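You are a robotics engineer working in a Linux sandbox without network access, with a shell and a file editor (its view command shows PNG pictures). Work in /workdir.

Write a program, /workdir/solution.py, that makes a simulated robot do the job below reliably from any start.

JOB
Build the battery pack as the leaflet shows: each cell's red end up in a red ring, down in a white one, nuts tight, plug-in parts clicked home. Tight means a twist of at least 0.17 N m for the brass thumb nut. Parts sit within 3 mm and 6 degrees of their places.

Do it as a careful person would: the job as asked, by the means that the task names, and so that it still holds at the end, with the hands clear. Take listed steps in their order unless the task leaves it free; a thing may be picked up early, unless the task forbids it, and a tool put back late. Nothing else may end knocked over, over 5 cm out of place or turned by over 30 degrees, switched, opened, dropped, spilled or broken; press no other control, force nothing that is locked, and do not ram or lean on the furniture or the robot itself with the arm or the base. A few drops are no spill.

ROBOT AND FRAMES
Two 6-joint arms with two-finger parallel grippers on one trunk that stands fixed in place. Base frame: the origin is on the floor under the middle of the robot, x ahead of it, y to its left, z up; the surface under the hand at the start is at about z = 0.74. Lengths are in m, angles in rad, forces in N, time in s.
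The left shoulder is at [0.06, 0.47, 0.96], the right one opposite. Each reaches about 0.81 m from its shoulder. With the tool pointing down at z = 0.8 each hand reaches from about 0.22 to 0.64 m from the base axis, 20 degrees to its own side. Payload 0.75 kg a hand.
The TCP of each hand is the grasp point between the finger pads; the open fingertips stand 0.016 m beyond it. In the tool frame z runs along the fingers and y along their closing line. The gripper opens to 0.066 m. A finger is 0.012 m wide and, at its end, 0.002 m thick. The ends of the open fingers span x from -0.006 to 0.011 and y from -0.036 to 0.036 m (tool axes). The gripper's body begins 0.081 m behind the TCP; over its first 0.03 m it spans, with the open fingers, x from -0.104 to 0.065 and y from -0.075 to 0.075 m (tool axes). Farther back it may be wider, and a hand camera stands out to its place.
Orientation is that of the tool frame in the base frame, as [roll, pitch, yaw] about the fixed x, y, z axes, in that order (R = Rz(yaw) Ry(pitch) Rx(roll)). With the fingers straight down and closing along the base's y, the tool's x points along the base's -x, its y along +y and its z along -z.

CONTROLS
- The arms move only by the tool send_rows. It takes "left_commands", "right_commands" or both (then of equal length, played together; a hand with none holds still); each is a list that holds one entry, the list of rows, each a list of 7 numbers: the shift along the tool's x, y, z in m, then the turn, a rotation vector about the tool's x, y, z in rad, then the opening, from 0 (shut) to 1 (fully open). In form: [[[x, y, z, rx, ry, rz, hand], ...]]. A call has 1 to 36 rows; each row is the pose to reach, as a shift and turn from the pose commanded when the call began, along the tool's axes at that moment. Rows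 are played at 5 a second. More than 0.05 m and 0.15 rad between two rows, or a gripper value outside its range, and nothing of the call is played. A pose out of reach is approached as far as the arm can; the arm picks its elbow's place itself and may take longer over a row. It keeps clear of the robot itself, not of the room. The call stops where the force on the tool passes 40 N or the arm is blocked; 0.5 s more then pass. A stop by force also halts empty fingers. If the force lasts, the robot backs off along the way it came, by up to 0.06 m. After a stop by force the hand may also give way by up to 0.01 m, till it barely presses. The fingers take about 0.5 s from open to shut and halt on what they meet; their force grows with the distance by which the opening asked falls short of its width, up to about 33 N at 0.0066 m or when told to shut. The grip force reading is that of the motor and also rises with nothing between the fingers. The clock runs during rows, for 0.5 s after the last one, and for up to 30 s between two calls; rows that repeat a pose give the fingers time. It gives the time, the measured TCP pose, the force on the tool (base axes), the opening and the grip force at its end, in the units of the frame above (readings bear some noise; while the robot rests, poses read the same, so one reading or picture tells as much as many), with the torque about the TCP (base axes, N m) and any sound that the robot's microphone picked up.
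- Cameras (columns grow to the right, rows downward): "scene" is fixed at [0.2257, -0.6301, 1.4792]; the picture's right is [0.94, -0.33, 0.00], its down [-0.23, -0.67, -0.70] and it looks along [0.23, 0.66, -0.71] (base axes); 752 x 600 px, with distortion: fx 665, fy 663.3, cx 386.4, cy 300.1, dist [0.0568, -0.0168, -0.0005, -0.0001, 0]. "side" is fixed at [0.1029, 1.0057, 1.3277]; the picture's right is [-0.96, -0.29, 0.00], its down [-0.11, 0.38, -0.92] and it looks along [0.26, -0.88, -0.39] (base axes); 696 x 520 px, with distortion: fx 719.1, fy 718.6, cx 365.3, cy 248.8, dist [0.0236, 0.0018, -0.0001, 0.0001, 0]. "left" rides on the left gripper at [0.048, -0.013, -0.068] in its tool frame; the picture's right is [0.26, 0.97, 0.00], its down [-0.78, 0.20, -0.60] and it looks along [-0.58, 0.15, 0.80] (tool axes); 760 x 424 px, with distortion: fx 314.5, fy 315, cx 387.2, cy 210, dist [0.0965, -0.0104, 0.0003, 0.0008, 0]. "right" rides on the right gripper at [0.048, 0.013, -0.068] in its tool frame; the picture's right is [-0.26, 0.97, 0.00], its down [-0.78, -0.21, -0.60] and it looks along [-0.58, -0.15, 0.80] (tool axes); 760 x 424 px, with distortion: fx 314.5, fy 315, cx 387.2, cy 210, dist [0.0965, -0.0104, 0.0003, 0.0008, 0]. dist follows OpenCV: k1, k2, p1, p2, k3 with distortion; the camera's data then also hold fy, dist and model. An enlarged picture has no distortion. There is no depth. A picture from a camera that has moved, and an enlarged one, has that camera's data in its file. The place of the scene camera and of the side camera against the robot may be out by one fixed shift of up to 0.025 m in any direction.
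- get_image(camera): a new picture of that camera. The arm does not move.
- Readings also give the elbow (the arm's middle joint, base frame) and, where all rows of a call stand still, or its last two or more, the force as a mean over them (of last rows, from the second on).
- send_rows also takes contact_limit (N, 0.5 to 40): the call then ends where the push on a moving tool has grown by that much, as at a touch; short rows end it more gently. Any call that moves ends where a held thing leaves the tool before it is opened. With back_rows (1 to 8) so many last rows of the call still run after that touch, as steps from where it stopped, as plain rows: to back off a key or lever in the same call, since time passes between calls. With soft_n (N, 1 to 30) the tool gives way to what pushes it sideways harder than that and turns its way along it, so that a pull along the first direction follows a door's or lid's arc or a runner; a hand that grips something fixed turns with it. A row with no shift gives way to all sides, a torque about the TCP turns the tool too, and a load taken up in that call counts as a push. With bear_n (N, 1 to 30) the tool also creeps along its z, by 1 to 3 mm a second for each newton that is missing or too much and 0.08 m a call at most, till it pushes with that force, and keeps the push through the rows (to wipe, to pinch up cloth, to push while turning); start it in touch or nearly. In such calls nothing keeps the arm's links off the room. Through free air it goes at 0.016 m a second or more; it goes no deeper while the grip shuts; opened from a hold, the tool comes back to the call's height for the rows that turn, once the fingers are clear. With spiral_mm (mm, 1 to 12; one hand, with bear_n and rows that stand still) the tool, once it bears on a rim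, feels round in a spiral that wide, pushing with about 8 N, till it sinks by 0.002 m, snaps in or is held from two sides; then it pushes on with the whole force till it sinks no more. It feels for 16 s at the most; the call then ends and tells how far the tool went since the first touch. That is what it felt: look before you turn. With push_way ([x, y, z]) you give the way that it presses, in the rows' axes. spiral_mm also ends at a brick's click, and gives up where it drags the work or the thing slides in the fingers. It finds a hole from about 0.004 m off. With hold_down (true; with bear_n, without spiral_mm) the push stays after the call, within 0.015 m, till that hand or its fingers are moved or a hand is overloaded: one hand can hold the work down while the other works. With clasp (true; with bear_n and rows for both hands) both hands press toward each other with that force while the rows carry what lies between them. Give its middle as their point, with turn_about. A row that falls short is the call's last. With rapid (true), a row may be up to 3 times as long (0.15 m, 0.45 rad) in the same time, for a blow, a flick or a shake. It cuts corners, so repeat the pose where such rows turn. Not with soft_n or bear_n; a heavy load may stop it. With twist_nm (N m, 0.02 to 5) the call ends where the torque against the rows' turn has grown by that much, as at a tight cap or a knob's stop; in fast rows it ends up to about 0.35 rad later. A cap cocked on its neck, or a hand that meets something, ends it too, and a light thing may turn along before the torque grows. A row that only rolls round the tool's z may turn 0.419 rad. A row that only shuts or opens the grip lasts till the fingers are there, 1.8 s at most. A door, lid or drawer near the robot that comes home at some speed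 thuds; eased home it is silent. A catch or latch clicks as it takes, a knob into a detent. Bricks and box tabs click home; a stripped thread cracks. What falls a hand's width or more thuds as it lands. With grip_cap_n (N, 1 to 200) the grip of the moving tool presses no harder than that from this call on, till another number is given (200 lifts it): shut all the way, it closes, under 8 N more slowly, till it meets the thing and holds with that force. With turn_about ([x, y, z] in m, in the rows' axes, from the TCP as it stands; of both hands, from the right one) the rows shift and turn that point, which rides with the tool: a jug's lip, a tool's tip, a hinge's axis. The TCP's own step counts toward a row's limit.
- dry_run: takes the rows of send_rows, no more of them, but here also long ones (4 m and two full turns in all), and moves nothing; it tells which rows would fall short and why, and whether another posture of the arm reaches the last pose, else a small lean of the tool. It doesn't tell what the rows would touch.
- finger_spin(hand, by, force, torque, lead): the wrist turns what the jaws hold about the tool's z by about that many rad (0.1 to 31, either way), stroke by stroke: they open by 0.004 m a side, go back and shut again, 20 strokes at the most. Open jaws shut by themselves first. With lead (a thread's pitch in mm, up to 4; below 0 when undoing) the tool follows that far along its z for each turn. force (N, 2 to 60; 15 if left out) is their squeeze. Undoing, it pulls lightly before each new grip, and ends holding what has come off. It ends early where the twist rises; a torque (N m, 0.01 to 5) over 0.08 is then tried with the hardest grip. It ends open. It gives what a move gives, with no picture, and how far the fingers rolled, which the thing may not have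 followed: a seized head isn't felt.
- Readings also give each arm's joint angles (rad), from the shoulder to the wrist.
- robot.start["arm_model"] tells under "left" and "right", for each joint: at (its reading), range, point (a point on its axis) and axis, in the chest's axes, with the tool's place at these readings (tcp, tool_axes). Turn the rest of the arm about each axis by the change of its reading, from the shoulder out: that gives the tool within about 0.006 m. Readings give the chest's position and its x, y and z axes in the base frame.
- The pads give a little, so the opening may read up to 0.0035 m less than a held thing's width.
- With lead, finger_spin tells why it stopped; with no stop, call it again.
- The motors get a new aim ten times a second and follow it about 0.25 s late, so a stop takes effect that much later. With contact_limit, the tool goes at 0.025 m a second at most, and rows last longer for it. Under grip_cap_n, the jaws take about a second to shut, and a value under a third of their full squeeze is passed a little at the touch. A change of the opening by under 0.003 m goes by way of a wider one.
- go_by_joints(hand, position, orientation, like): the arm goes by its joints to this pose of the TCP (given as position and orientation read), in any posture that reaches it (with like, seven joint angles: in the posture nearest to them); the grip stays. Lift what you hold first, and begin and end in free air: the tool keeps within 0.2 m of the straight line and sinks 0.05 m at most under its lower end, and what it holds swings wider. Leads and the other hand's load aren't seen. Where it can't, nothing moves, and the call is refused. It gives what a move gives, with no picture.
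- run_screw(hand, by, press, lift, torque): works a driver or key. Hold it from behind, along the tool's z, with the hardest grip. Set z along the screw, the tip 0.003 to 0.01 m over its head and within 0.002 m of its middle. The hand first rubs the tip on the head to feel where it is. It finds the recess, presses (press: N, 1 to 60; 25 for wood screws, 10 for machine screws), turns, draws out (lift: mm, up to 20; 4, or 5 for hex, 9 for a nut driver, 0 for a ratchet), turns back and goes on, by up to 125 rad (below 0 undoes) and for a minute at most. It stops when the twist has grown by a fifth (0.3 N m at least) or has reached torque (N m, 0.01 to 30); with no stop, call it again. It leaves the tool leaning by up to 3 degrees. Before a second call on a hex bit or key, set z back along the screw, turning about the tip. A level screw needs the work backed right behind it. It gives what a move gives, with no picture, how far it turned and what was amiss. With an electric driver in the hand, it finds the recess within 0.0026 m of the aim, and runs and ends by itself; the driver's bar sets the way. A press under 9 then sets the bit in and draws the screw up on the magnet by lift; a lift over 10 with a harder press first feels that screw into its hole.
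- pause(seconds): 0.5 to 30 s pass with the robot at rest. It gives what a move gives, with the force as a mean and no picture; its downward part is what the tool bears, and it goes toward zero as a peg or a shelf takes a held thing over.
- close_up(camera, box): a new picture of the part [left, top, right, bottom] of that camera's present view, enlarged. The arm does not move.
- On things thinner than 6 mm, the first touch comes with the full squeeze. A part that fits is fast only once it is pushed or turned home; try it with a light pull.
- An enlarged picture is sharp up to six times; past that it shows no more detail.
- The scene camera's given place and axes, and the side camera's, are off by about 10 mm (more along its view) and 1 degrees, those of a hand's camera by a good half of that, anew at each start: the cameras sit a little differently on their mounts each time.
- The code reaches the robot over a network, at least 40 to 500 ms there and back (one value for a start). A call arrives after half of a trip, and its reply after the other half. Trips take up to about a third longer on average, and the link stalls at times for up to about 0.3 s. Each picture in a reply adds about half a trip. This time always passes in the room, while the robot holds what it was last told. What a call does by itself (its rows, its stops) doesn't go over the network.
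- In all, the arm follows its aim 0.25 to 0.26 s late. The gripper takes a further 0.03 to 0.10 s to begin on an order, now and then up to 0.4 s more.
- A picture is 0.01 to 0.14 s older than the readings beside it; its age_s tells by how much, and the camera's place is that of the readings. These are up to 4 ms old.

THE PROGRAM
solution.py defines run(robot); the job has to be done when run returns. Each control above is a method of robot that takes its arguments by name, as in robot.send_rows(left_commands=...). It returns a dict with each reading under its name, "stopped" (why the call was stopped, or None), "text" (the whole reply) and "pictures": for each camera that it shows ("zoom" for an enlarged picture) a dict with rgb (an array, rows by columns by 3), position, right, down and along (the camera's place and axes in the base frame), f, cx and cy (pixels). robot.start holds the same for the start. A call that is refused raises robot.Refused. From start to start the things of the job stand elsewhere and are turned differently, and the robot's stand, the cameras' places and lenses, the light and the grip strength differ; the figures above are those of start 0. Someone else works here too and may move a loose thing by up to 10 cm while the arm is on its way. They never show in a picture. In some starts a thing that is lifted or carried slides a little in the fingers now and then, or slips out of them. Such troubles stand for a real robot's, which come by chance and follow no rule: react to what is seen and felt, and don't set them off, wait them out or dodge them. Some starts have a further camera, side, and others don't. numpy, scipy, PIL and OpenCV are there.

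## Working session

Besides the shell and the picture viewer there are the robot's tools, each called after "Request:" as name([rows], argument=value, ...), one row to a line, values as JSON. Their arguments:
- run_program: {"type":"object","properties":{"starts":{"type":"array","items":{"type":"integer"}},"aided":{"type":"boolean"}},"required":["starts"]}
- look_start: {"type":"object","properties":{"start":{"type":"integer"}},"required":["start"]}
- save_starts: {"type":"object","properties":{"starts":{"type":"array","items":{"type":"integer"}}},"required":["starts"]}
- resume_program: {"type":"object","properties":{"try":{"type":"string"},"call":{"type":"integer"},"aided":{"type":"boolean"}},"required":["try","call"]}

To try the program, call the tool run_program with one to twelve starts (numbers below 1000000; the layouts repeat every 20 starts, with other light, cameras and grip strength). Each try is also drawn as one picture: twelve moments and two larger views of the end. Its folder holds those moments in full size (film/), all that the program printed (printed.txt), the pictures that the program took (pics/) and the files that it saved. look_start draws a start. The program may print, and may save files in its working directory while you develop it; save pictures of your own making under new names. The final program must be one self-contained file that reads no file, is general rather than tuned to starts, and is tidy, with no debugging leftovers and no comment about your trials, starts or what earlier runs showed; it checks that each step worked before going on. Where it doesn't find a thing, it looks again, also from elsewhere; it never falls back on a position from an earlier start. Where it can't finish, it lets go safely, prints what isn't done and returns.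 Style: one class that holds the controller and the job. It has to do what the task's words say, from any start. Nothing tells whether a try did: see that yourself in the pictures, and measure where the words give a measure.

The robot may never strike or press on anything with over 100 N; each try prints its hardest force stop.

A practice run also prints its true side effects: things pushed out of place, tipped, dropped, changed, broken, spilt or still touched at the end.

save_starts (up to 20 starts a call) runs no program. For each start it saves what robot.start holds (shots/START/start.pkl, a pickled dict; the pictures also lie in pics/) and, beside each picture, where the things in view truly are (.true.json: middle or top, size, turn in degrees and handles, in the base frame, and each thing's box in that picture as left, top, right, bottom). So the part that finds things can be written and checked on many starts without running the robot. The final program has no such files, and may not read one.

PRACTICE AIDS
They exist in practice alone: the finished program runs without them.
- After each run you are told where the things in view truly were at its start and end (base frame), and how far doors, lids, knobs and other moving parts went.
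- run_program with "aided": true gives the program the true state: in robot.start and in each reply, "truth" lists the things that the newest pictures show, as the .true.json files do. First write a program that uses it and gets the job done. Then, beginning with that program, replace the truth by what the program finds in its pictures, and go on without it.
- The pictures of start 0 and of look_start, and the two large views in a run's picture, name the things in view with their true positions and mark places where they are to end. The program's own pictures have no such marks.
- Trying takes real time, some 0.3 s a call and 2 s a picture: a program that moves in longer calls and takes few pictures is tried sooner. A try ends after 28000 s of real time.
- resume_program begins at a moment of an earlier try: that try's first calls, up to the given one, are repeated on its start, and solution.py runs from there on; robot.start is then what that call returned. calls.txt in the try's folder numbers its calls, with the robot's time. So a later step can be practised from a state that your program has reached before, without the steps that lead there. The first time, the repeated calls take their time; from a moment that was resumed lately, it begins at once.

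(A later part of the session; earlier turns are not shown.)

```bash
cd /workdir && sed -n 1,470p final.py
```

```text
"""Builds the battery pack with two arms, guided by models of its parts fitted to the hand cameras' pictures."""

from types import SimpleNamespace as Record

import cv2
import numpy as np
from scipy.optimize import least_squares
from scipy.spatial.transform import Rotation

MM = 0.001
DEG = np.pi / 180
EX, EY, EZ = np.eye(3)


# ---------------------------------------------------------------------------- rigid motions

def turn(vector):
    return cv2.Rodrigues(np.array(vector, float))[0]


def turn_vector(matrix):
    return Rotation.from_matrix(matrix[:3, :3]).as_rotvec()


def squared(axes):
    """The rotation nearest to three rounded axes."""
    left, _, right = np.linalg.svd(np.array(axes, float).T)
    return left @ right


def frame(position=(0, 0, 0), axes=None):
    pose = np.eye(4)
    pose[:3, 3] = position
    if axes is not None:
        pose[:3, :3] = axes
    return pose


def upright(position, yaw):
    return frame(position, turn(yaw * EZ))


def raised(pose, height):
    return frame(height * EZ) @ pose


def inverse(pose):
    return frame(-pose[:3, :3].T @ pose[:3, 3], pose[:3, :3].T)


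def place(pose, points):
    return np.asarray(points, float) @ pose[:3, :3].T + pose[:3, 3]


def length(vector):
    return np.linalg.norm(vector, axis=-1)


def unit(vector):
    return vector / np.maximum(length(vector), 1e-12)[..., None]


def bearing(vector):
    return np.arctan2(vector[1], vector[0])


def wrapped(angle):
    return (angle + np.pi) % (2 * np.pi) - np.pi


def motion(step, pivot):
    """The motion that turns by step[3:] about the pivot and shifts by step[:3]."""
    axes = turn(step[3:])
    return frame(pivot - axes @ pivot + step[:3], axes)


def steps(change, pivot):
    """The six numbers from which motion() makes this change."""
    return np.r_[place(change, pivot) - pivot, turn_vector(change)]


def offset(start, end):
    """The shift and the turn, in base axes, that lead from one pose to another."""
    return steps(end @ inverse(start), start[:3, 3])


def leeway(shifts, turns, axes=np.eye(3)):
    """The covariance of a motion with these deviations (mm, degrees) along and about the axes."""
    scaled = np.kron(np.eye(2), axes) * np.r_[np.ones(3) * shifts * MM, np.ones(3) * turns * DEG]
    return scaled @ scaled.T


# ---------------------------------------------------------------------------- the parts

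COLOURS = {
    "mat": (132, 106, 74), "black": (36, 36, 38), "red": (185, 55, 52), "white": (190, 190, 186),
    "alloy": (165, 165, 170), "steel": (140, 138, 135), "yellow": (195, 160, 40), "teal": (55, 165, 170),
    "blue": (45, 80, 155), "sky": (50, 130, 205), "brass": (175, 135, 45), "bore": (70, 42, 15),
    "copper": (200, 112, 58), "green": (38, 105, 44), "navy": (32, 58, 100), "board": (160, 38, 36),
    "grey": (88, 90, 96),
}
OPPONENT = np.array([[1 / 3, 1 / 3, 1 / 3], [1.2, -1.2, 0], [0.5, 0.5, -1]], np.float32)
PAINTS = list(COLOURS)
PAINT_COLOURS = np.array([np.multiply(COLOURS[name], shade) for name in PAINTS for shade in (1, 0.68)]) @ OPPONENT.T


def disc(diameter, x=0, y=0):
    return tuple(MM * np.array([x, y, diameter / 2, diameter / 2, diameter / 2]))


def oblong(long_side, short_side, x=0, y=0, corner=0):
    return tuple(MM * np.array([x, y, long_side / 2, short_side / 2, corner]))


def rim(shape, spacing):
    """Points along a shape's rim, with its direction at each."""
    x, y, half_x, half_y, corner = shape
    if corner >= max(half_x, half_y):
        angle = np.linspace(0, 2 * np.pi, int(max(12, 2 * np.pi * corner / spacing)), endpoint=False)
        out = np.c_[np.cos(angle), np.sin(angle)]
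        return out * corner + (x, y), out[:, ::-1] * (-1, 1)
    points, ways = [], []
    for way, half, aside in (((1, 0), half_x, half_y), ((0, 1), half_y, half_x)):
        number = int(max(2, 2 * (half - corner) / spacing))
        along = ((np.arange(number) + 0.5) / number * 2 - 1) * (half - corner - 0.3 * MM)
        for side in (1, -1):
            points.append(np.outer(along, way) + side * aside * np.array(way[::-1]) + (x, y))
            ways.append(np.tile(way, (number, 1)))
    return np.concatenate(points), np.concatenate(ways)


def solid(paint, shape, bottom, top, holes=(), edges="top bottom walls holes"):
    """An upright prism; edges names those of its edges that are looked for in pictures."""
    return Record(paint=paint, shape=shape, bottom=bottom * MM, top=top * MM, holes=list(holes), edges=edges)


def mark(paint, shape, height, holes=()):
    return solid(paint, shape, height - 0.05, height + 0.05, holes, "top holes")


def model(spacing, *solids):
    """A part made of prisms, with points on its edges every so many millimetres."""
    points, ways, outer = [np.zeros((0, 3))], [np.zeros((0, 3))], []
    for piece in solids:
        rims = [(piece.shape, getattr(piece, face)) for face in ("top", "bottom") if face in piece.edges]
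        rims += [(hole, piece.top) for hole in piece.holes if "holes" in piece.edges]
        for shape, height in rims:
            flat, way = rim(shape, spacing * MM)
            points.append(np.c_[flat, np.full(len(flat), height)])
            ways.append(np.c_[way, np.zeros(len(way))])
        number = int(max(2, (piece.top - piece.bottom) / (spacing * MM))) * ("walls" in piece.edges)
        piece.levels = piece.bottom + (np.arange(number) + 0.5) / max(number, 1) * (piece.top - piece.bottom)
        outer += [(x, y, z) for x, y in rim(piece.shape, 8 * MM)[0] for z in (piece.bottom, piece.top)]
    return Record(solids=solids, points=np.concatenate(points), ways=np.concatenate(ways),
                  corners=np.array(outer), radius=length(outer).max() + 4 * MM)


POCKETS = [(x, y) for x in (-43, -17, 17, 43) for y in (-17, 17)]
STUDS = (-72, 72)
RING_LEVEL = 32


def holder_model(ring_paints):
    return model(
        2.5, solid("alloy", oblong(171.2, 95.3), 0, 9.3, edges="top bottom"),
        solid("black", oblong(117.7, 65.5, corner=4), 9.3, RING_LEVEL, [disc(19, *pocket) for pocket in POCKETS],
              "top bottom walls"),
        solid("yellow", oblong(22, 11.8, -62, -40, 1), 9.3, 18.1),
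        *(mark(paint, disc(25, *pocket), RING_LEVEL, [disc(21, *pocket)])
          for paint, pocket in zip(ring_paints, POCKETS)),
        *(solid("steel", disc(12, x), 9.3, 61.5, edges="top walls") for x in STUDS),
        *(solid("steel", disc(5.9, x), 61.5, 105, edges="walls") for x in STUDS))


MODELS = {
    "cell": model(1.5, solid("teal", disc(18.25), -31.5, 31.5),
                  solid("red", disc(15), 31.5, 32.3, edges="top"), solid("steel", disc(6.8), 32.3, 32.8, edges="top"),
                  solid("steel", disc(12.7), -31.8, -31.5, edges="bottom")),
    "grid": model(2.5, solid("white", oblong(164, 59, corner=5), 0.15, 7.85,
                             [disc(19.1, *pocket) for pocket in POCKETS] + [disc(7, x) for x in STUDS]),
                  *(solid("white", disc(5, x), 7.85, 21, edges="top walls") for x, _ in POCKETS[::2])),
    "plate": model(1.5, solid("copper", oblong(44, 52, corner=4), 0, 2.8, [disc(6.1, x) for x in (-13, 13)]),
                   solid("black", oblong(10.4, 41.3), 2.8, 14.7)),
    "cover": model(2, solid("blue", oblong(164, 59, corner=5), 0.15, 7.85,
                            [disc(6.9, x) for x in STUDS] + [disc(5.6, 0, -14)]),
                   mark("white", oblong(40.2, 9.1, -33.9, -18), 7.9),
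                   solid("black", oblong(37.2, 9.1, 33.3, 8), 7.85, 17),
                   solid("black", oblong(20.6, 7.1, -36, 8), 7.85, 17)),
    "nut": model(1.5, solid("brass", disc(24.4), 4.4, 12), solid("brass", disc(12), 0, 4.4, edges=""),
                 solid("brass", disc(22.6), 12, 13, edges="top"), mark("bore", disc(6.55), 13)),
    "board": model(1.2, solid("board", oblong(46, 30), -1.5, 0),
                   solid("alloy", oblong(29.9, 9.85, 0, 8), 0, 7.05, edges=""),
                   solid("alloy", oblong(29.9, 8.85, 0, 7.5), 0, 7.05, edges="top"),
                   solid("black", oblong(10.1, 4, -7.9, -9.1), 0, 1.5),
                   solid("black", oblong(5.2, 4, 10, -9.1), 0, 1.5),
                   solid("black", oblong(12.6, 5, -11), -11.2, -1.5, edges=""),
                   solid("black", oblong(7.5, 5, 12), -11.2, -1.5, edges="")),
    "fuse": model(0.8, solid("navy", oblong(18.4, 4.4), 6.7, 16.3, edges="bottom walls"),
                  solid("navy", oblong(19.1, 5.1), 16.3, 18.6, edges="walls"), mark("sky", oblong(19.1, 5.1), 18.65),
                  *(solid("steel", oblong(5.2, 1, x), 0, 6.7, edges="bottom walls") for x in (-4.65, 4.65))),
    "probe": model(1, solid("green", disc(13), 24, 43.2), solid("steel", disc(5), 0, 24, edges="")),
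}

# How high above the mat a part's frame lies in the supply, and what it rests on there (in its own frame).
REST = {"cell": 9.3, "grid": 10, "plate": 0, "cover": 10, "nut": 0, "board": 13.8, "fuse": 4, "probe": 2}
RAILS = model(3, *(solid("mat", oblong(6, 70, x), -10, 0) for x in (-60, 60)))
STANDS = {"grid": RAILS, "cover": RAILS,
          "board": model(3, solid("grey", oblong(42, 14), -13.8, -4)),
          "fuse": model(3, solid("grey", oblong(25.4, 11.9), -4, 5.9)),
          "probe": model(3, solid("grey", oblong(17.6, 17.6), -2, 24))}


def holds(width, places, bearings, drawback=0):
    """Ways to grip a part, in its frame: the width between the pads, their middle (mm) and the hand's bearing."""
    return [(width * MM, MM * np.array(middle), yaw * DEG, drawback) for middle in places for yaw in bearings]


ALL_ROUND = range(0, 360, 15)
LYING = frame(axes=turn(np.pi / 2 * EY))
SLAB_HOLDS = holds(59, [(0, 0, 4.5)], (0, 180)) + holds(59, [(x, 0, 8.5) for x in (0, 15, -15)], (0, 180), 0.8)
HOLDS = {
    "cell": holds(18.25, [(0, 0, 0)], (0, 180)),
    "grid": SLAB_HOLDS,
    "cover": SLAB_HOLDS,
    "plate": holds(10.4, [(0, y, 11.5) for y in (0, 11, -11)], (90, 270)) + holds(41.3, [(0, 0, 11)], (0, 180), 0.2),
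    "nut": holds(24, [(0, 0, 9.5)], ALL_ROUND),
    "board": holds(30, [(0, 8, 6.5)], (90, 270)) + holds(10, [(0, 8, 6.5)], (0, 180), 0.2),
    "fuse": holds(19, [(0, 0, 17)], (90, 270)) + holds(5, [(0, 0, 17)], (0, 180), 0.2),
    "probe": holds(13, [(0, 0, 38)], ALL_ROUND),
}


def fitting(base, turns, entry, points):
    """How a part goes in: what carries it, the turns (degrees) that leave it the same, how high above its seat it
    first meets anything, and the points of it (mm) that have to line up."""
    return Record(base=base, turns=np.array(turns) * DEG, entry=entry * MM, points=MM * np.array(points, float))


FITTINGS = {
    "cell": fitting("holder", ALL_ROUND, 21.5, [(0, 0, -32)]),
    "grid": fitting("holder", (0, 180), 43, [(x, 0, 0) for x in STUDS]),
    "plate": fitting("grid", (0, 180), 9, [(x, 0, 0) for x in (-13, 13)]),
    "cover": fitting("holder", (0,), 15, [(x, 0, 0) for x in STUDS]),
    "nut": fitting("holder", ALL_ROUND, 7, [(0, 0, 0)]),
    "board": fitting("cover", (0,), 7, [(x, 0, -11) for x in (-11, 12)]),
    "fuse": fitting("cover", (0, 180), 7, [(x, 0, 0) for x in (-5, 5)]),
    "probe": fitting("cover", ALL_ROUND, 24, [(0, 0, 0)]),
}
# The seats that follow the cells', in the leaflet's order, each in the frame of what carries it (mm).
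SEATS = [("grid", (0, 0, 62)), ("plate", (-30, 0, 13)), ("plate", (30, 0, 13)), ("cover", (0, 0, 90)),
         ("nut", (STUDS[0], 0, 98)), ("nut", (STUDS[1], 0, 98)),
         ("board", (34, 8, 21)), ("fuse", (-36.2, 8, 10.3)), ("probe", (0, -14, -16))]


def corners(body):
    return place(body.pose, body.model.corners)


def clearance(points, bodies):
    """The least distance from the points to the bodies, below zero where they go in."""
    least = np.inf
    for body in bodies:
        local = place(inverse(body.pose), points[length(points - body.pose[:3, 3]) < body.model.radius + 0.05])
        for piece in body.model.solids if len(local) else ():
            x, y, half_x, half_y, corner = piece.shape
            out = np.abs(local[:, :2] - (x, y)) - (half_x - corner, half_y - corner)
            aside = length(np.maximum(out, 0)) + np.minimum(out.max(1), 0) - corner
            out = np.c_[aside, np.maximum(piece.bottom - local[:, 2], local[:, 2] - piece.top)]
            least = min(least, (length(np.maximum(out, 0)) + np.minimum(out.max(1), 0)).min())
    return least


# ---------------------------------------------------------------------------- pictures

def make_view(picture):
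    """A picture without distortion, with its camera's pose and lens."""
    rgb = np.ascontiguousarray(picture["rgb"])
    focal = np.array([picture["f"], picture.get("fy", picture["f"])], float)
    centre = np.array([picture["cx"], picture["cy"]], float) - 0.5
    usable = np.full(rgb.shape[:2], 255, np.uint8)
    if picture.get("dist") is not None:
        lens = np.array([[focal[0], 0, centre[0]], [0, focal[1], centre[1]], [0, 0, 1]])
        maps = cv2.initUndistortRectifyMap(lens, np.array(picture["dist"], float), None, lens,
                                           rgb.shape[1::-1], cv2.CV_32FC1)
        rgb = cv2.remap(rgb, *maps, cv2.INTER_CUBIC, borderMode=cv2.BORDER_REPLICATE)
        usable = cv2.remap(usable, *maps, cv2.INTER_NEAREST)
    colour = cv2.GaussianBlur(rgb.astype(np.float32) @ OPPONENT.T, (0, 0), 0.8)
    return Record(rgb=rgb, colour=colour, usable=usable, focal=focal, centre=centre,
                  pose=frame(picture["position"], squared([picture["right"], picture["down"], picture["along"]])))


def project(view, points):
    local = place(inverse(view.pose), points)
    return local[..., :2] / np.maximum(local[..., 2:], 1e-4) * view.focal + view.centre


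def rays(view, pixels):
    """Directions through the pixels, of unit depth."""
    flat = (np.asarray(pixels, float) - view.centre) / view.focal
    return np.concatenate([flat, np.ones_like(flat[..., :1])], axis=-1) @ view.pose[:3, :3].T


def on_level(view, pixels, height):
    way = rays(view, pixels)
    return view.pose[:3, 3] + way * ((height - view.pose[2, 3]) / way[..., 2:])


def in_sight(view, pixels, margin=2):
    rows, columns = view.usable.shape
    x, y = np.round(np.clip(pixels, -1e4, 1e4)).astype(int).T
    inside = (x >= margin) & (y >= margin) & (x < columns - margin) & (y < rows - margin)
    return inside & (view.usable[y.clip(0, rows - 1), x.clip(0, columns - 1)] > 0)


def sample(image, pixels):
    """Bilinear samples of an image at pixels of shape (rows, columns, 2)."""
    pixels = np.asarray(pixels, np.float32)
    return cv2.remap(image, pixels[..., 0], pixels[..., 1], cv2.INTER_LINEAR, borderMode=cv2.BORDER_REPLICATE)


# ---------------------------------------------------------------------------- what a camera should see

def crossing(shape, origin, ways):
    """Where rays enter and leave the upright prism over a shape."""
    x, y, half_x, half_y, corner = shape
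    start, flat = origin[:2] - (x, y), ways[:, :2]
    if corner >= max(half_x, half_y):
        square, along = np.maximum((flat * flat).sum(1), 1e-18), flat @ start
        root = along * along - square * (start @ start - corner * corner)
        span = np.sqrt(np.maximum(root, 0))
        return np.where(root > 0, (-along - span) / square, np.inf), (-along + span) / square
    flat = np.where(np.abs(flat) < 1e-12, 1e-12, flat)
    low, high = (-start - (half_x, half_y)) / flat, (-start + (half_x, half_y)) / flat
    return np.minimum(low, high).max(1), np.maximum(low, high).min(1)


def cast(view, pixels, bodies):
    """Depth and paint of the nearest surface behind each pixel; the paint is odd for a wall in shade."""
    world_ways = rays(view, pixels)
    depth, paint = np.full(len(pixels), np.inf), np.full(len(pixels), 2 * PAINTS.index("mat"))
    for body in bodies:
        origin = place(inverse(body.pose), view.pose[:3, 3])
        ways = world_ways @ body.pose[:3, :3]
        near = np.flatnonzero(length(np.cross(unit(ways), origin)) < body.model.radius)
        if not len(near):
            continue
        ways = ways[near]
        rise = np.where(np.abs(ways[:, 2]) < 1e-12, 1e-12, ways[:, 2])
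        for piece in body.model.solids:
            low, high = (piece.bottom - origin[2]) / rise, (piece.top - origin[2]) / rise
            face, floor = np.minimum(low, high), np.maximum(low, high)
            enter, leave = crossing(piece.shape, origin, ways)
            enter, leave = np.maximum(enter, face), np.minimum(leave, floor)
            for hole in piece.holes:
                into, out = crossing(hole, origin, ways)
                enter = np.where((into <= enter) & (enter < out), out, enter)
            hit = (enter < leave) & (enter > 0) & (enter < depth[near])
            depth[near[hit]] = enter[hit]
            shaded = abs(body.pose[2, 2]) > 0.7 and piece.paint not in ("brass", "board")
            paint[near[hit]] = 2 * PAINTS.index(piece.paint) + (enter > face + 1e-9)[hit] * shaded
    return depth, paint


def contours(model, eye):
    """Points and directions of a model's rims and of its outline as seen from the eye."""
    points, ways = [model.points], [model.ways]
    for piece in model.solids:
        if not len(piece.levels):
            continue
        x, y, half_x, half_y, corner = piece.shape
        hubs = np.array([(1, 1), (1, -1), (-1, 1), (-1, -1)]) * (half_x - corner, half_y - corner) + (x, y)
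        middle = np.array([x, y]) - eye[:2]
        reach = length(hubs - eye[:2])
        spread = np.arcsin(np.minimum(corner / np.maximum(reach, 1e-9), 1))
        heading = np.angle(((hubs - eye[:2]) @ (1, 1j)) * np.conj(middle @ (1, 1j)))
        for side in (1, -1):
            k = np.argmax(side * heading + spread)
            spot = eye[:2] @ (1, 1j) + reach[k] * np.cos(spread[k]) * np.exp(
                1j * (np.angle(middle @ (1, 1j)) + heading[k] + side * spread[k]))
            points.append(np.c_[np.tile([spot.real, spot.imag], (len(piece.levels), 1)), piece.levels])
            ways.append(np.tile(EZ, (len(piece.levels), 1)))
    return np.concatenate(points), np.concatenate(ways)


def expected_edges(view, bodies, others):
    """The edges of the bodies that the view should show, with the change of colour across each."""
    points, ways = [], []
    for body in bodies:
        own_points, own_ways = contours(body.model, place(inverse(body.pose), view.pose[:3, 3]))
        points.append(place(body.pose, own_points))
        ways.append(own_ways @ body.pose[:3, :3].T)
    points, ways = np.concatenate(points), np.concatenate(ways)
    pixels, depth = project(view, points), (points - view.pose[:3, 3]) @ view.pose[:3, 2]
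    index = np.flatnonzero(in_sight(view, pixels) & (depth > 0.02))
    points, pixels, depth = points[index], pixels[index], depth[index]
    normals = unit(project(view, points + 1e-4 * ways[index]) - pixels)[:, ::-1] * (1, -1)
    offsets = np.array([-1.6, -0.25, 0.25, 1.6])
    probes = (pixels + offsets[:, None, None] * normals).reshape(-1, 2)
    hits, paints = (a.reshape(4, -1) for a in cast(view, probes, list(bodies) + list(others)))
    change = PAINT_COLOURS[paints[3]] - PAINT_COLOURS[paints[0]]
    keep = ((paints[0] == paints[1]) & (paints[2] == paints[3]) & (length(change) > 20)
            & (hits[1:3].max(0) > depth - 1.5 * MM) & (hits[1:3].min(0) > depth - 4 * MM))
    outward = np.isinf(hits[3]) * 1 - np.isinf(hits[0])
    inner = PAINT_COLOURS[np.where(outward > 0, paints[0], paints[3])]
    return chosen(Record(points=points, pixels=pixels, normals=normals, change=change, outward=outward, inner=inner,
                         light=PAINT_COLOURS[paints, 0].mean(0)), keep)


def chosen(edges, keep):
    return Record(**{key: values[keep] for key, values in vars(edges).items()})


def unlikeness(colours, paints):
    """How far colours are from paints that may be lit more or less."""
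    shade = ((colours * paints).sum(-1) / (paints * paints).sum(-1)).clip(0.35, 1.7)
    return length(colours - shade[..., None] * paints) / (shade * length(paints) + 25)


def find_edges(view, edges, reach):
    """How far along its normal each expected edge lies in the picture, and how plain it is.

    An edge counts if the colour changes as expected or, on an outline, from the part's paint to any other."""
    offsets = np.arange(-reach - 3.5, reach + 3.6, 0.5)
    line = edges.pixels[:, None] + offsets[:, None] * edges.normals[:, None]
    aside = edges.normals[:, None, ::-1] * (1, -1)
    profile = sum(sample(view.colour, line + k * aside) for k in (-1.2, 0, 1.2)) / 3
    dimness = (edges.light[:, None] + 10) / ((profile[:, 7:-3, 0] + profile[:, 3:-7, 0]) / 2 + 10)
    slope = (profile[:, 7:-3] - profile[:, 3:-7]) * np.median(dimness, axis=1).clip(1, 2.2)[:, None, None]
    offsets, size, steepness = offsets[5:-5], length(edges.change), length(slope)
    along = np.einsum("nsc,nc->ns", slope, edges.change / size[:, None])
    unlike = unlikeness(profile, edges.inner[:, None])
    before, after = unlike[:, :-10], unlike[:, 10:]
    grey = abs(edges.outward) * (length(edges.inner[:, 1:]) < 15)
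    outline = (edges.outward[:, None] * (after - before) / 0.2 + 0.6 * grey[:, None]).clip(0, 1)
    outline *= np.minimum(before, after) < 0.3
    score = np.maximum(along - 0.5 * np.sqrt(np.maximum(steepness ** 2 - along ** 2, 0)), 0.8 * outline * steepness)
    peak = np.zeros(score.shape, bool)
    peak[:, 1:-1] = (steepness[:, 1:-1] >= steepness[:, :-2]) & (steepness[:, 1:-1] > steepness[:, 2:])
    merit = np.minimum(score, 0.5 * size[:, None]) * np.exp(-0.5 * (offsets / reach) ** 2) * peak
    best, row = merit[:, 1:-1].argmax(1) + 1, np.arange(len(size))
    before, at, after = (steepness[row, best + k] for k in (-1, 0, 1))
    shift = offsets[best] + 0.25 * (before - after) / np.minimum(before - 2 * at + after, -1e-6)
    plain = np.clip((score[row, best] - 3 - 0.04 * size) / (5 + 0.08 * size), 0, 1) * peak[row, best]
    return np.where(plain > 0, shift, 0), plain * in_sight(view, edges.pixels + shift[:, None] * edges.normals)


def pixel_rates(view, points, normals, pivot):
    """How fast the points move along the normals in the picture for each number of a motion."""
    local = place(inverse(view.pose), points)
    scaled = normals * view.focal / local[:, 2:]
    rate = np.c_[scaled, -(scaled * local[:, :2]).sum(1) / local[:, 2]] @ view.pose[:3, :3].T
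    return np.c_[rate, np.cross(points - pivot, rate)]


def shifted(bodies, change):
    return [Record(model=body.model, pose=change @ body.pose) for body in bodies]


def slope_field(view, shrink, reach, paint):
    """The slopes, across and down a shrunken picture, of its colour and of its unlikeness to a paint."""
    small = cv2.resize(view.colour, None, fx=1 / shrink, fy=1 / shrink, interpolation=cv2.INTER_AREA)
    small = np.dstack([small, np.float32(unlikeness(small, paint).clip(0.15, 0.55))])
    slopes = np.dstack([cv2.Sobel(small, -1, 1, 0), cv2.Sobel(small, -1, 0, 1)]) / 4
    return np.pad(slopes, [(reach + 2, reach + 2)] * 2 + [(0, 0)])


def best_shift(edges, reach, slopes, shrink, paint):
    """The shift of the picture, up to reach pixels, that lays most expected edges on real ones."""
    size = length(edges.change)[:, None]
    ways = np.zeros((len(size), 4, 2))
```

```bash
cd /workdir && sed -n 471,900p final.py
```

```text
    ways[:, :3, 0] = edges.change / size / (10 + 0.2 * size)
    ways[:, 3, 1] = 4 * edges.outward * (unlikeness(edges.inner, paint) < 0.05)
    weights = np.concatenate([ways * edges.normals[:, k, None, None] for k in (0, 1)], axis=1).astype(np.float32)
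    origins = np.round((edges.pixels + 0.5) / shrink - 0.5).astype(int) + 1
    every, width = max(1, len(weights) // 250), 2 * reach + 1
    votes = np.zeros((width, width), np.float32)
    for (x, y), weight in zip(origins[::every], weights[::every]):
        both = slopes[y:y + width, x:x + width] @ weight
        votes += np.clip(np.maximum(both[..., 0], both[..., 1] - 0.1), -0.3, 1)
    y, x = np.unravel_index(votes.argmax(), votes.shape)
    return np.array([x - reach, y - reach]) * shrink, votes.max() / (len(weights[::every]) + 10)


def search(view, bodies, others, pivot, doubt):
    """A rough motion that brings the bodies onto their picture; doubt is a distance and a rotation vector."""
    eye = view.pose[:3, 3]
    scale = view.focal[0] / max((pivot - eye) @ view.pose[:3, 2], 0.03)
    shrink = int(np.clip(round(0.9 * MM * scale), 2, 6))
    reach = int(np.clip(doubt[0] * scale / shrink, 3, 45))
    paint = OPPONENT @ COLOURS[bodies[0].model.solids[0].paint]
    slopes = slope_field(view, shrink, reach, paint)
    radius = max(length(body.pose[:3, 3] - pivot) + body.model.radius for body in bodies)
    turns = int(min(length(doubt[1]) * radius / (3 * MM) + 0.5, 4))
    depths = int(min(doubt[0] * radius / length(pivot - eye) / (3 * MM) + 0.5, 2))
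    best, change = (-np.inf, None), np.eye(4)
    for share in np.arange(-turns, turns + 1) / (turns + 0.5):
        for depth in np.arange(-depths, depths + 1) * doubt[0] / (depths + 0.5):
            trial = motion(np.r_[depth * unit(pivot - eye), share * doubt[1]], pivot)
            edges = expected_edges(view, shifted(bodies, trial), others)
            if len(edges.points) >= 12:
                shift, score = best_shift(edges, reach, slopes, shrink, paint)
                if score > best[0]:
                    middle = edges.pixels.mean(0)
                    before, after = unit(rays(view, [middle, middle + shift]))
                    way = (after - before) * length(edges.points.mean(0) - eye)
                    best, change = (score, None), frame(way) @ trial
    return change


def align(view, bodies, others, pivot, spread, doubt=None):
    """Fit the bodies, as one rigid group, to a picture.

    spread is the covariance of the motion (about the pivot) that is thought possible. The result holds
    the motion, its covariance, and the number and the share of the expected edges that were met."""
    change = np.eye(4) if doubt is None else search(view, bodies, others, pivot, doubt)
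    belief = np.linalg.inv(spread)
    scale = view.focal[0] / max((pivot - view.pose[:3, 3]) @ view.pose[:3, 2], 0.03)
    wide = float(np.clip(2.5 * MM * scale, 4, 16))
    for reach in (wide, wide, 0.7 * wide, 0.7 * wide, 0.5 * wide, max(2.5, 0.3 * wide), max(2.5, 0.3 * wide)):
        edges = expected_edges(view, shifted(bodies, change), others)
        if len(edges.points) < 12:
            return Record(change=np.eye(4), spread=spread, share=0.0, count=0)
        shift, plain = find_edges(view, edges, round(reach))
        centre = place(change, pivot)
        rates, so_far = pixel_rates(view, edges.points, edges.normals, centre), steps(change, pivot)
        trust, weights = 1 / (0.25 * (1 + plain.sum() / 25)), plain / (1 + (shift / reach) ** 2)
        for _ in range(6):
            information = trust * rates.T @ (rates * weights[:, None])
            step = np.linalg.solve(information + belief, trust * rates.T @ (weights * shift) - belief @ so_far)
            weights = plain / (1 + ((rates @ step - shift) / (0.3 * reach)) ** 2) ** 2
        change = motion(step, centre) @ change
    met = plain * (np.abs(rates @ step - shift) < max(1.0, 0.5 * MM * scale))
    return Record(change=change, spread=np.linalg.inv(information + belief), share=met.mean(), count=met.sum())


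# ---------------------------------------------------------------------------- arms and hands
# An arm's six angles are the waist's bearing, the dips of shoulder and elbow, the forearm's roll, the
# wrist's dip and its roll. A hand's frame has the tool's axes and lies midway between the fingertips.

FLANGE = np.array([[0, 0, 1], [0, 1, 0], [-1, 0, 0]], float)
TIPS = frame(MM * np.array([3, 0, 16]))
SPAN = 66 * MM
PAD = 5 * MM
ERROR_SIZES = np.r_[DEG * np.array([2, 2, 2, 3, 3, 5]), [8 * MM] * 3, [1.5 * DEG] * 3, [2 * MM] * 3, [0.6 * DEG] * 3]


def pointing(position, yaw, tilt):
    """A hand that points down, leans towards the bearing yaw and closes across that bearing."""
    return frame(position, turn(yaw * EZ) @ turn((np.pi - tilt) * EY))


def cell_hold(tilt):
    """The hand's pose, in the frame of a standing cell, that holds it by its upper end."""
    return pointing(23 * MM * EZ, 0, tilt) @ frame(PAD * EZ)


def make_chain(description, chest):
    """An arm's shoulder, link lengths and joint limits, from the robot's description of it."""
    at, limits, points, axes = (np.array(description[key], float)[[0, 1, 3, 4, 5, 6]]
                                for key in ("at", "range", "point", "axis"))
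    tool = frame(description["tcp"], squared(description["tool_axes"]))
    chain = Record(shoulder=place(chest, points[1]), limits=None,
                   links=length(np.diff([points[1], points[2], points[4], tool[:3, 3]], axis=0)))
    angles = joint_angles(chain, chest @ tool)
    signs = np.sign([axis @ turn_vector(forward(chain, angles + nudge) @ inverse(forward(chain, angles)))
                     for axis, nudge in zip(axes @ chest[:3, :3].T, 0.01 * np.eye(6))])
    chain.limits = np.sort(angles + signs * (limits.T - at), axis=0)
    return chain


def forward(chain, angles):
    upper = turn(angles[0] * EZ) @ turn(angles[1] * EY)
    fore = upper @ turn(angles[2] * EY)
    hand = fore @ turn(angles[3] * EX) @ turn(angles[4] * EY) @ turn(angles[5] * EX)
    return frame(chain.shoulder + chain.links @ [upper[:, 0], fore[:, 0], hand[:, 0]], hand @ FLANGE)


def joint_angles(chain, tool):
    """The angles, elbow up, that bring the tool to this pose or as near as the stretched arm gets."""
    upper, fore, hand = chain.links
    wrist = tool[:3, 3] - hand * tool[:3, 2] - chain.shoulder
    bend = np.arccos(np.clip((wrist @ wrist - upper ** 2 - fore ** 2) / (2 * upper * fore), -1, 1))
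    dip = np.arctan2(-wrist[2], length(wrist[:2])) - np.arctan2(fore * np.sin(bend), upper + fore * np.cos(bend))
    rest = (turn(bearing(wrist) * EZ) @ turn((dip + bend) * EY)).T @ tool[:3, :3] @ FLANGE.T
    return np.array([bearing(wrist), dip, bend, np.arctan2(rest[1, 0], -rest[2, 0]),
                     np.arccos(np.clip(rest[0, 0], -1, 1)), np.arctan2(rest[0, 1], rest[0, 2])])


def ease(chain, angles):
    """How far (rad) the angles keep from the joints' limits, a stretched elbow and a straight wrist."""
    return min((angles - chain.limits[0]).min(), (chain.limits[1] - angles).min(),
               angles[2] - 0.3, angles[4] - 0.35, 1.9 - abs(angles[3]))


def error_frames(chain, errors):
    """The displacements of an arm's foot and of its hand that are part of its eighteen errors."""
    return motion(errors[6:12], chain.shoulder), motion(errors[12:], np.zeros(3)) @ TIPS


def hand_pose(chain, errors, angles):
    foot, hand = error_frames(chain, errors)
    return foot @ forward(chain, angles + errors[:6]) @ hand


def hand_angles(chain, errors, pose):
    foot, hand = error_frames(chain, errors)
    return joint_angles(chain, inverse(foot) @ pose @ inverse(hand)) - errors[:6]


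def box_points(low, high, spacing):
    """Points on the faces of a box."""
    grid = np.stack(np.meshgrid(*(np.linspace(a, b, 2 + int((b - a) / spacing)) for a, b in zip(low, high))), -1)
    grid = grid.reshape(-1, 3)
    return grid[((grid == low) | (grid == high)).any(1)]


# One finger in mm, with y counted outwards from its pad.
FINGER = np.concatenate([box_points((-5 + 0.362 * z, -0.1 * z, z), (5 - 0.2 * z, 2.2 - 0.44 * z, z), 3 - 0.15 * z)
                         for z in (0, -2, -4, -7, -10, -14, -18, -23, -30, -38, -48, -60)])
KNUCKLE = np.array([(15.9 + 10.5 * np.cos(angle), y, -69.6 + 10.5 * np.sin(angle))
                    for angle in np.arange(12) * np.pi / 6 for y in (6, 29.5)])
FINGER_EDGES = (((4.96, 0.07, 0), (-4.96, 0.07, 0), (0, 0, -16), 6),
                ((-4.96, 0.07, 0), (-23.06, 5.1, -50), (0, 3, -16), 20),
                ((4.96, 2.2, 0), (10.96, 15.4, -30), (0, 0, -16), 14))
PALM = model(8, solid("black", oblong(169, 150, -22.5), -127, -97, edges=""),
             solid("black", oblong(37, 60, 43.5), -97, -78, edges=""))


def on_finger(points, side, width):
    return (MM * np.array(points, float) + width / 2 * EY) * (1, side, 1)


def hand_points(width):
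    fingers = [on_finger(points, side, width) for points in (FINGER, KNUCKLE) for side in (1, -1)]
    return np.concatenate([PALM.corners] + fingers)


# ---------------------------------------------------------------------------- finding things

BLACK = OPPONENT @ COLOURS["black"]


def finger_edges(view, pose, width, sides=(1, -1)):
    """The fingers' outlines as a view should show them, for a hand at this pose."""
    points, ways, insides = [], [], []
    for side in sides:
        for *corners, number in FINGER_EDGES:
            start, end, inside = place(pose, on_finger(corners, side, width))
            points.append(start + np.outer(np.arange(1, number + 1) / (number + 1), end - start))
            ways.append(np.tile(unit(end - start), (number, 1)))
            insides.append(np.tile(inside, (number, 1)))
    points, ways, insides = (np.concatenate(listed) for listed in (points, ways, insides))
    pixels = project(view, points)
    normals = unit(project(view, points + 1e-4 * ways) - pixels)[:, ::-1] * (1, -1)
    normals *= np.sign(((pixels - project(view, insides)) * normals).sum(1))[:, None]
    return chosen(Record(points=points, pixels=pixels, normals=normals, outward=np.zeros(len(points)),
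                         change=np.tile([90.0, 10, 10], (len(points), 1)), inner=np.tile(BLACK, (len(points), 1)),
                         light=np.zeros(len(points))),
                  in_sight(view, pixels))


def fit_fingers(view, width):
    """Where a view posed in the hand's frame shows the hand, and the share of the fingers' edges met."""
    slopes, rates, shifts, tips = slope_field(view, 2, 30, BLACK), [], [], np.zeros(3)
    for side in (1, -1):
        edges = finger_edges(view, np.eye(4), width, [side])
        edges = chosen(edges, edges.points[:, 2] > -21 * MM)
        for way, shift in zip(np.eye(2), best_shift(edges, 30, slopes, 2, BLACK)[0]):
            rates.append(pixel_rates(view, edges.points, np.tile(way, (len(edges.points), 1)), tips)[:, :3])
            shifts.append(np.full(len(edges.points), shift))
    pose = frame(np.linalg.lstsq(np.concatenate(rates), np.concatenate(shifts), rcond=None)[0])
    belief = np.linalg.inv(leeway(6, 0.4))
    for reach in (16, 12, 8, 6, 4, 3, 2, 2):
        edges = finger_edges(view, pose, width)
        shift, plain = find_edges(view, edges, reach)
        rates, weights = pixel_rates(view, edges.points, edges.normals, pose[:3, 3]), plain
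        for _ in range(6):
            step = np.linalg.solve(rates.T @ (rates * weights[:, None]) + belief,
                                   rates.T @ (weights * shift) - belief @ steps(pose, tips))
            weights = plain / (1 + (3 * (rates @ step - shift) / reach) ** 2)
        pose = motion(step, pose[:3, 3]) @ pose
    return pose, (weights > 0.4).mean()


def hide_fingers(view, pose, width, sides):
    """Mark as unusable what these fingers of a hand at this pose cover."""
    margin = max(1, int(view.focal[0] / 60))
    for points in (FINGER, KNUCKLE):
        for side in sides:
            pixels = project(view, place(pose, on_finger(points, side, width)))
            outline = cv2.convexHull(np.clip(pixels, -3e4, 3e4).astype(np.int32))
            cv2.fillConvexPoly(view.usable, outline, 0)
            cv2.polylines(view.usable, [outline], True, 0, margin)


def colours_at(view, points):
    """The colours that the view shows at those of the points that it covers."""
    pixels = project(view, points)
    pixels = pixels[in_sight(view, pixels)]
    return sample(view.rgb, pixels[None])[0].astype(float) if len(pixels) else np.zeros((0, 3))


def circle(diameter, x, y, z):
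    flat = rim(disc(diameter, x, y), 1.5 * MM)[0]
    return np.c_[flat, np.full(len(flat), z * MM)]


def redness(colours):
    return (colours[:, 0] - colours[:, 1]) / np.maximum(colours[:, 0] + colours[:, 1], 1)


def red_end(view, cell):
    """Which end of a cell (1 or -1 along its z) is red, by the end that faces the camera; 0 if that is unclear."""
    facing = unit(view.pose[:3, 3] - cell.pose[:3, 3]) @ cell.pose[:3, 2]
    colours = colours_at(view, place(cell.pose, circle(10, 0, 0, 32 * np.sign(facing))))
    if abs(facing) < 0.45 or len(colours) < 10:
        return 0
    red = np.median(redness(colours))
    return int(np.sign(facing)) * (1 if red > 0.33 else -1 if -0.1 < red < 0.22 else 0)


def from_above(view, height):
    """The view redrawn at a pixel a millimetre on a level, its usable part and the place of its corner."""
    size = 700
    corner = on_level(view, view.centre * (1, 0.6), height) - size / 2 * MM * (EX + EY)
    points = corner + MM * np.dstack([*np.meshgrid(np.arange(size), np.arange(size)), np.zeros((size, size))])
    pixels = project(view, points)
    usable = in_sight(view, pixels.reshape(-1, 2)).reshape(size, size)
    return sample(view.rgb, np.clip(pixels, -1e4, 1e4)), usable & (length(points - view.pose[:3, 3]) < 0.6), corner


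def holder_guess(view, level):
    """The pose, but for a half turn, at which the view is most like the holder's eight rings."""
    rgb, usable, corner = from_above(view, level + RING_LEVEL * MM)
    light, radius = np.log(rgb[..., 0].astype(np.float32) + 10), np.hypot(*np.mgrid[-17:18, -17:18])
    bands = [np.float32((radius >= low) & (radius < high)) for low, high in ((5, 9), (10.3, 12.7), (13.7, 16))]
    inner, ring, outer = (cv2.filter2D(light, -1, band / band.sum()) for band in bands)
    rings = cv2.dilate(np.clip(np.minimum(ring - inner, ring - outer), 0, 0.4) * usable, np.ones((3, 3)))
    rings, best = np.pad(rings, 50), (0, None)
    for yaw in np.arange(0, 180, 3) * DEG:
        corners = np.round(50 + np.array(POCKETS) @ turn(yaw * EZ)[:2, :2].T).astype(int)
        votes = sum(rings[y:y + len(light), x:x + len(light)] for x, y in corners)
        y, x = np.unravel_index(votes.argmax(), votes.shape)
        if votes.max() > best[0]:
            best = votes.max(), upright(corner + MM * np.array([x, y, -RING_LEVEL]), yaw)
    return best[1]


def read_holder(view, pose):
    """The holder as the view shows it at this pose: turned as its yellow plug tells, with its rings' colours."""
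    def yellowness(trial):
        colours = colours_at(view, place(trial, circle(6, -62, -40, 18)))
        return np.median((colours[:, 1] - colours[:, 2]) / (colours[:, 1] + colours[:, 2] + 1)) if len(colours) else 0

    pose = max(pose, pose @ upright(0, np.pi), key=yellowness)
    rings = [colours_at(view, place(pose, circle(23, *pocket, RING_LEVEL))) for pocket in POCKETS]
    if yellowness(pose) < 0.25 or min(len(colours) for colours in rings) < 15:
        return None
    paints = ["red" if np.median(redness(colours)) > 0.22 else "white" for colours in rings]
    return Record(kind="holder", pose=pose, paints=paints, model=holder_model(paints))


# What gives a part away: hues (degrees), least saturation and brightness, the patch's height above the
# mat and its sides (mm).
LOOKS = {
    "cell": ((160, 196), 0.42, 60, 10, (65, 18)),
    "grid": (None, 0, 135, 18, (164, 59)),
    "plate": ((8, 28), 0.6, 90, 3, (52, 44)),
    "cover": ((210, 235), 0.5, 50, 18, (164, 59)),
    "nut": ((36, 58), 0.63, 80, 8, (26, 24)),
    "board": ((345, 370), 0.55, 60, 13, (45, 30)),
    "fuse": ((197, 220), 0.55, 80, 18, (19, 9)),
    "probe": ((105, 155), 0.4, 50, 38, (20, 13)),
}


def sightings(view, kind, level, mat):
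    """Rough poses of the patches that have this kind of part's colour and size and lie on the mat."""
    hues, least_saturation, least_value, height, sides = LOOKS[kind]
    rgb, usable, corner = from_above(view, level + height * MM)
    rgb = cv2.GaussianBlur(rgb, (0, 0), 0.8) * np.float32(np.divide(COLOURS["mat"], mat))
    hue, saturation, value = cv2.split(cv2.cvtColor(rgb, cv2.COLOR_RGB2HSV))
    on_mat = (np.abs(hue - 34) < 9) & (np.abs(saturation - 0.45) < 0.14)
    match = saturation < 0.25 if hues is None else (hue - hues[0]) % 360 < hues[1] - hues[0]
    match = np.uint8(match & (saturation > least_saturation) & (value > least_value) & usable)
    match = cv2.morphologyEx(match, cv2.MORPH_OPEN, np.ones((2, 2)))
    match = cv2.morphologyEx(match, cv2.MORPH_CLOSE, np.ones((7, 7)))
    poses, border = [], cv2.dilate(np.uint8(~usable), np.ones((5, 5)), borderValue=1)
    for outline in cv2.findContours(match, cv2.RETR_EXTERNAL, cv2.CHAIN_APPROX_SIMPLE)[0]:
        middle, size, angle = cv2.minAreaRect(outline)
        if not all(0.65 * side - 2 < seen < 1.25 * side + 9 for seen, side in zip(sorted(size)[::-1], sides)):
            continue
        cut_off = border[outline[:, 0, 1], outline[:, 0, 0]].any()
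        if cut_off and (max(size) < 0.96 * sides[0] or min(size) < 0.85 * sides[1]):
            continue
        around = np.zeros_like(match)
        cv2.polylines(around, [np.int32(cv2.boxPoints((middle, np.add(size, 24), angle)))], True, 1, 5)
        if on_mat[(around > 0) & usable].sum() > 0.3 * usable[around > 0].sum():
            yaw = (angle + 90 * (size[1] > size[0]) + 90 * (kind == "plate")) * DEG
            pose = upright(corner + MM * np.r_[middle, REST[kind] - height], yaw)
            poses.append(pose @ LYING if kind == "cell" else pose)
    return poses


# ---------------------------------------------------------------------------- the job

TABLE = 0.74
COUNTS = {"cell": 8, "grid": 1, "plate": 2, "cover": 1, "nut": 2, "board": 1, "fuse": 1, "probe": 1}

ATTEMPTS = 8
APPROACH, RELEASE, RISE = 5 * MM, 2.5 * MM, 45 * MM
STROKE, PITCH, NEARLY_DOWN = 90 * DEG, 1 * MM, 0.9 * MM
# The twist (N m) that ends each stroke on a nut that is nearly down; a weak grip slips before the higher ones.
TWISTS, PROOFS = [0.26] * 7 + [0.22] * 2, [0.2] * 2 + [0.175] * 6
RELAY_SPOTS = [(0.385, 0), (0.385, 0.06), (0.385, -0.06), (0.345, 0.03), (0.345, -0.03), (0.42, 0.1), (0.42, -0.14)]
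RETRIES = [(0, 0), (0, 0), (0.8, 0), (-0.8, 0), (0, 0.8), (0, -0.8)]
SLIM, WIDE, FASTENED = ("fuse", "probe"), ("grid", "cover"), ("nut", "board", "fuse", "probe")
# For each joint (rad): how far the command has to lead it against gravity, how far that varies in free air, the
# lead against friction, the step below which friction is left alone, and how freely it takes out a small miss.
SAG = 1e-3 * np.array([0, -16, -8, 0, 0, 0])
SLACK = 1e-3 * np.array([6, 8, 13, 11, 12, 12])
FRICTION = 1e-3 * np.array([1.5, 12, 8, 4, 3, 3])
SLIGHT = 1e-3 * np.array([0.8, 2.5, 5, 4, 4, 5])
NIMBLE = 1e-3 * np.array([20, 3, 5, 10, 15, 30])


class PackBuilder:
    """Drives the two arms by what their cameras show and builds the pack."""

    def __init__(self, robot):
        self.robot, start = robot, robot.start
        chest = frame(start["chest position"], squared(start["chest axes"]))
        self.left, self.right = self.arms = [
            Record(side=side, chain=make_chain(start["arm_model"][side], chest), errors=np.zeros(18),
                   eye=None, lens=None, mat=COLOURS["mat"], held=None, grip=None, set_down=None,
                   opening=SPAN, adrift=True, free_sag=SAG)
            for side in ("left", "right")]
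        self.take_readings(start)
        for arm in self.arms:
            arm.camera = inverse(arm.tool) @ make_view(start["pictures"][arm.side]).pose
        self.level, self.holder, self.home, self.last_seen = TABLE, None, None, None
        self.parts, self.stands, self.seats, self.clicks = [], [], [], 0

    # ------------------------------------------------------------------------ readings and rows

    def call(self, control, **arguments):
        reply = getattr(self.robot, control)(**arguments)
        self.take_readings(reply)
        sounds = " ".join(line for line in reply["text"].splitlines() if line.startswith("heard"))
        self.clicks += "snap" in sounds or "click" in sounds
        return reply

    def check_loads(self):
        for arm in self.arms:
            if arm.held and arm.width < arm.held_width - 3 * MM:
                part, arm.held = arm.held, None
                self.forget(part, "slipped from the fingers")

    def forget(self, part, why):
        """Drop a part from what is known, so that it is looked for again."""
        self.parts = [other for other in self.parts if other is not part]
        self.last_seen = part.pose[:3, 3]
        raise RuntimeError(f"the {part.kind} {why}")

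    def take_readings(self, reply):
        for arm in self.arms:
            if arm.side + "_position" in reply:
                axes = Rotation.from_euler("xyz", reply[arm.side + "_orientation"]).as_matrix()
                arm.width, arm.joints = reply[arm.side + "_gripper_width"], list(reply[arm.side + "_joint angles"])
                self.update_pose(arm, frame(reply[arm.side + "_position"], axes))

    def update_pose(self, arm, tool):
        arm.tool, arm.angles = tool, joint_angles(arm.chain, tool)
        arm.pose = hand_pose(arm.chain, arm.errors, arm.angles)
        if arm.held:
            arm.held.pose = arm.pose @ arm.grip

    def other(self, arm):
        return self.left if arm is self.right else self.right

    def angles_for(self, arm, pose):
        return hand_angles(arm.chain, arm.errors, pose)

    def ease_at(self, arm, *poses):
        return min(ease(arm.chain, self.angles_for(arm, pose)) for pose in poses)

    def send(self, arm, aims, **options):
        """Play tool poses as rows, with more between them where they lie too far apart."""
        aims = [pose for last, aim in zip([arm.sent] + aims, aims) for pose in self.line(last, aim, 48 * MM, 0.145)]
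        for first in range(0, len(aims), 36):
            changes = [inverse(arm.sent) @ aim for aim in aims[first:first + 36]]
            rows = [np.r_[change[:3, 3], turn_vector(change), arm.opening / SPAN].tolist() for change in changes]
            reply = self.call("send_rows", **{arm.side + "_commands": [rows]}, **options)
            arm.sent = aims[first:first + 36][-1]
            if reply["stopped"]:
                arm.sent, arm.adrift = self.led(arm, arm.angles), True
                break
        self.check_loads()
        return reply
```

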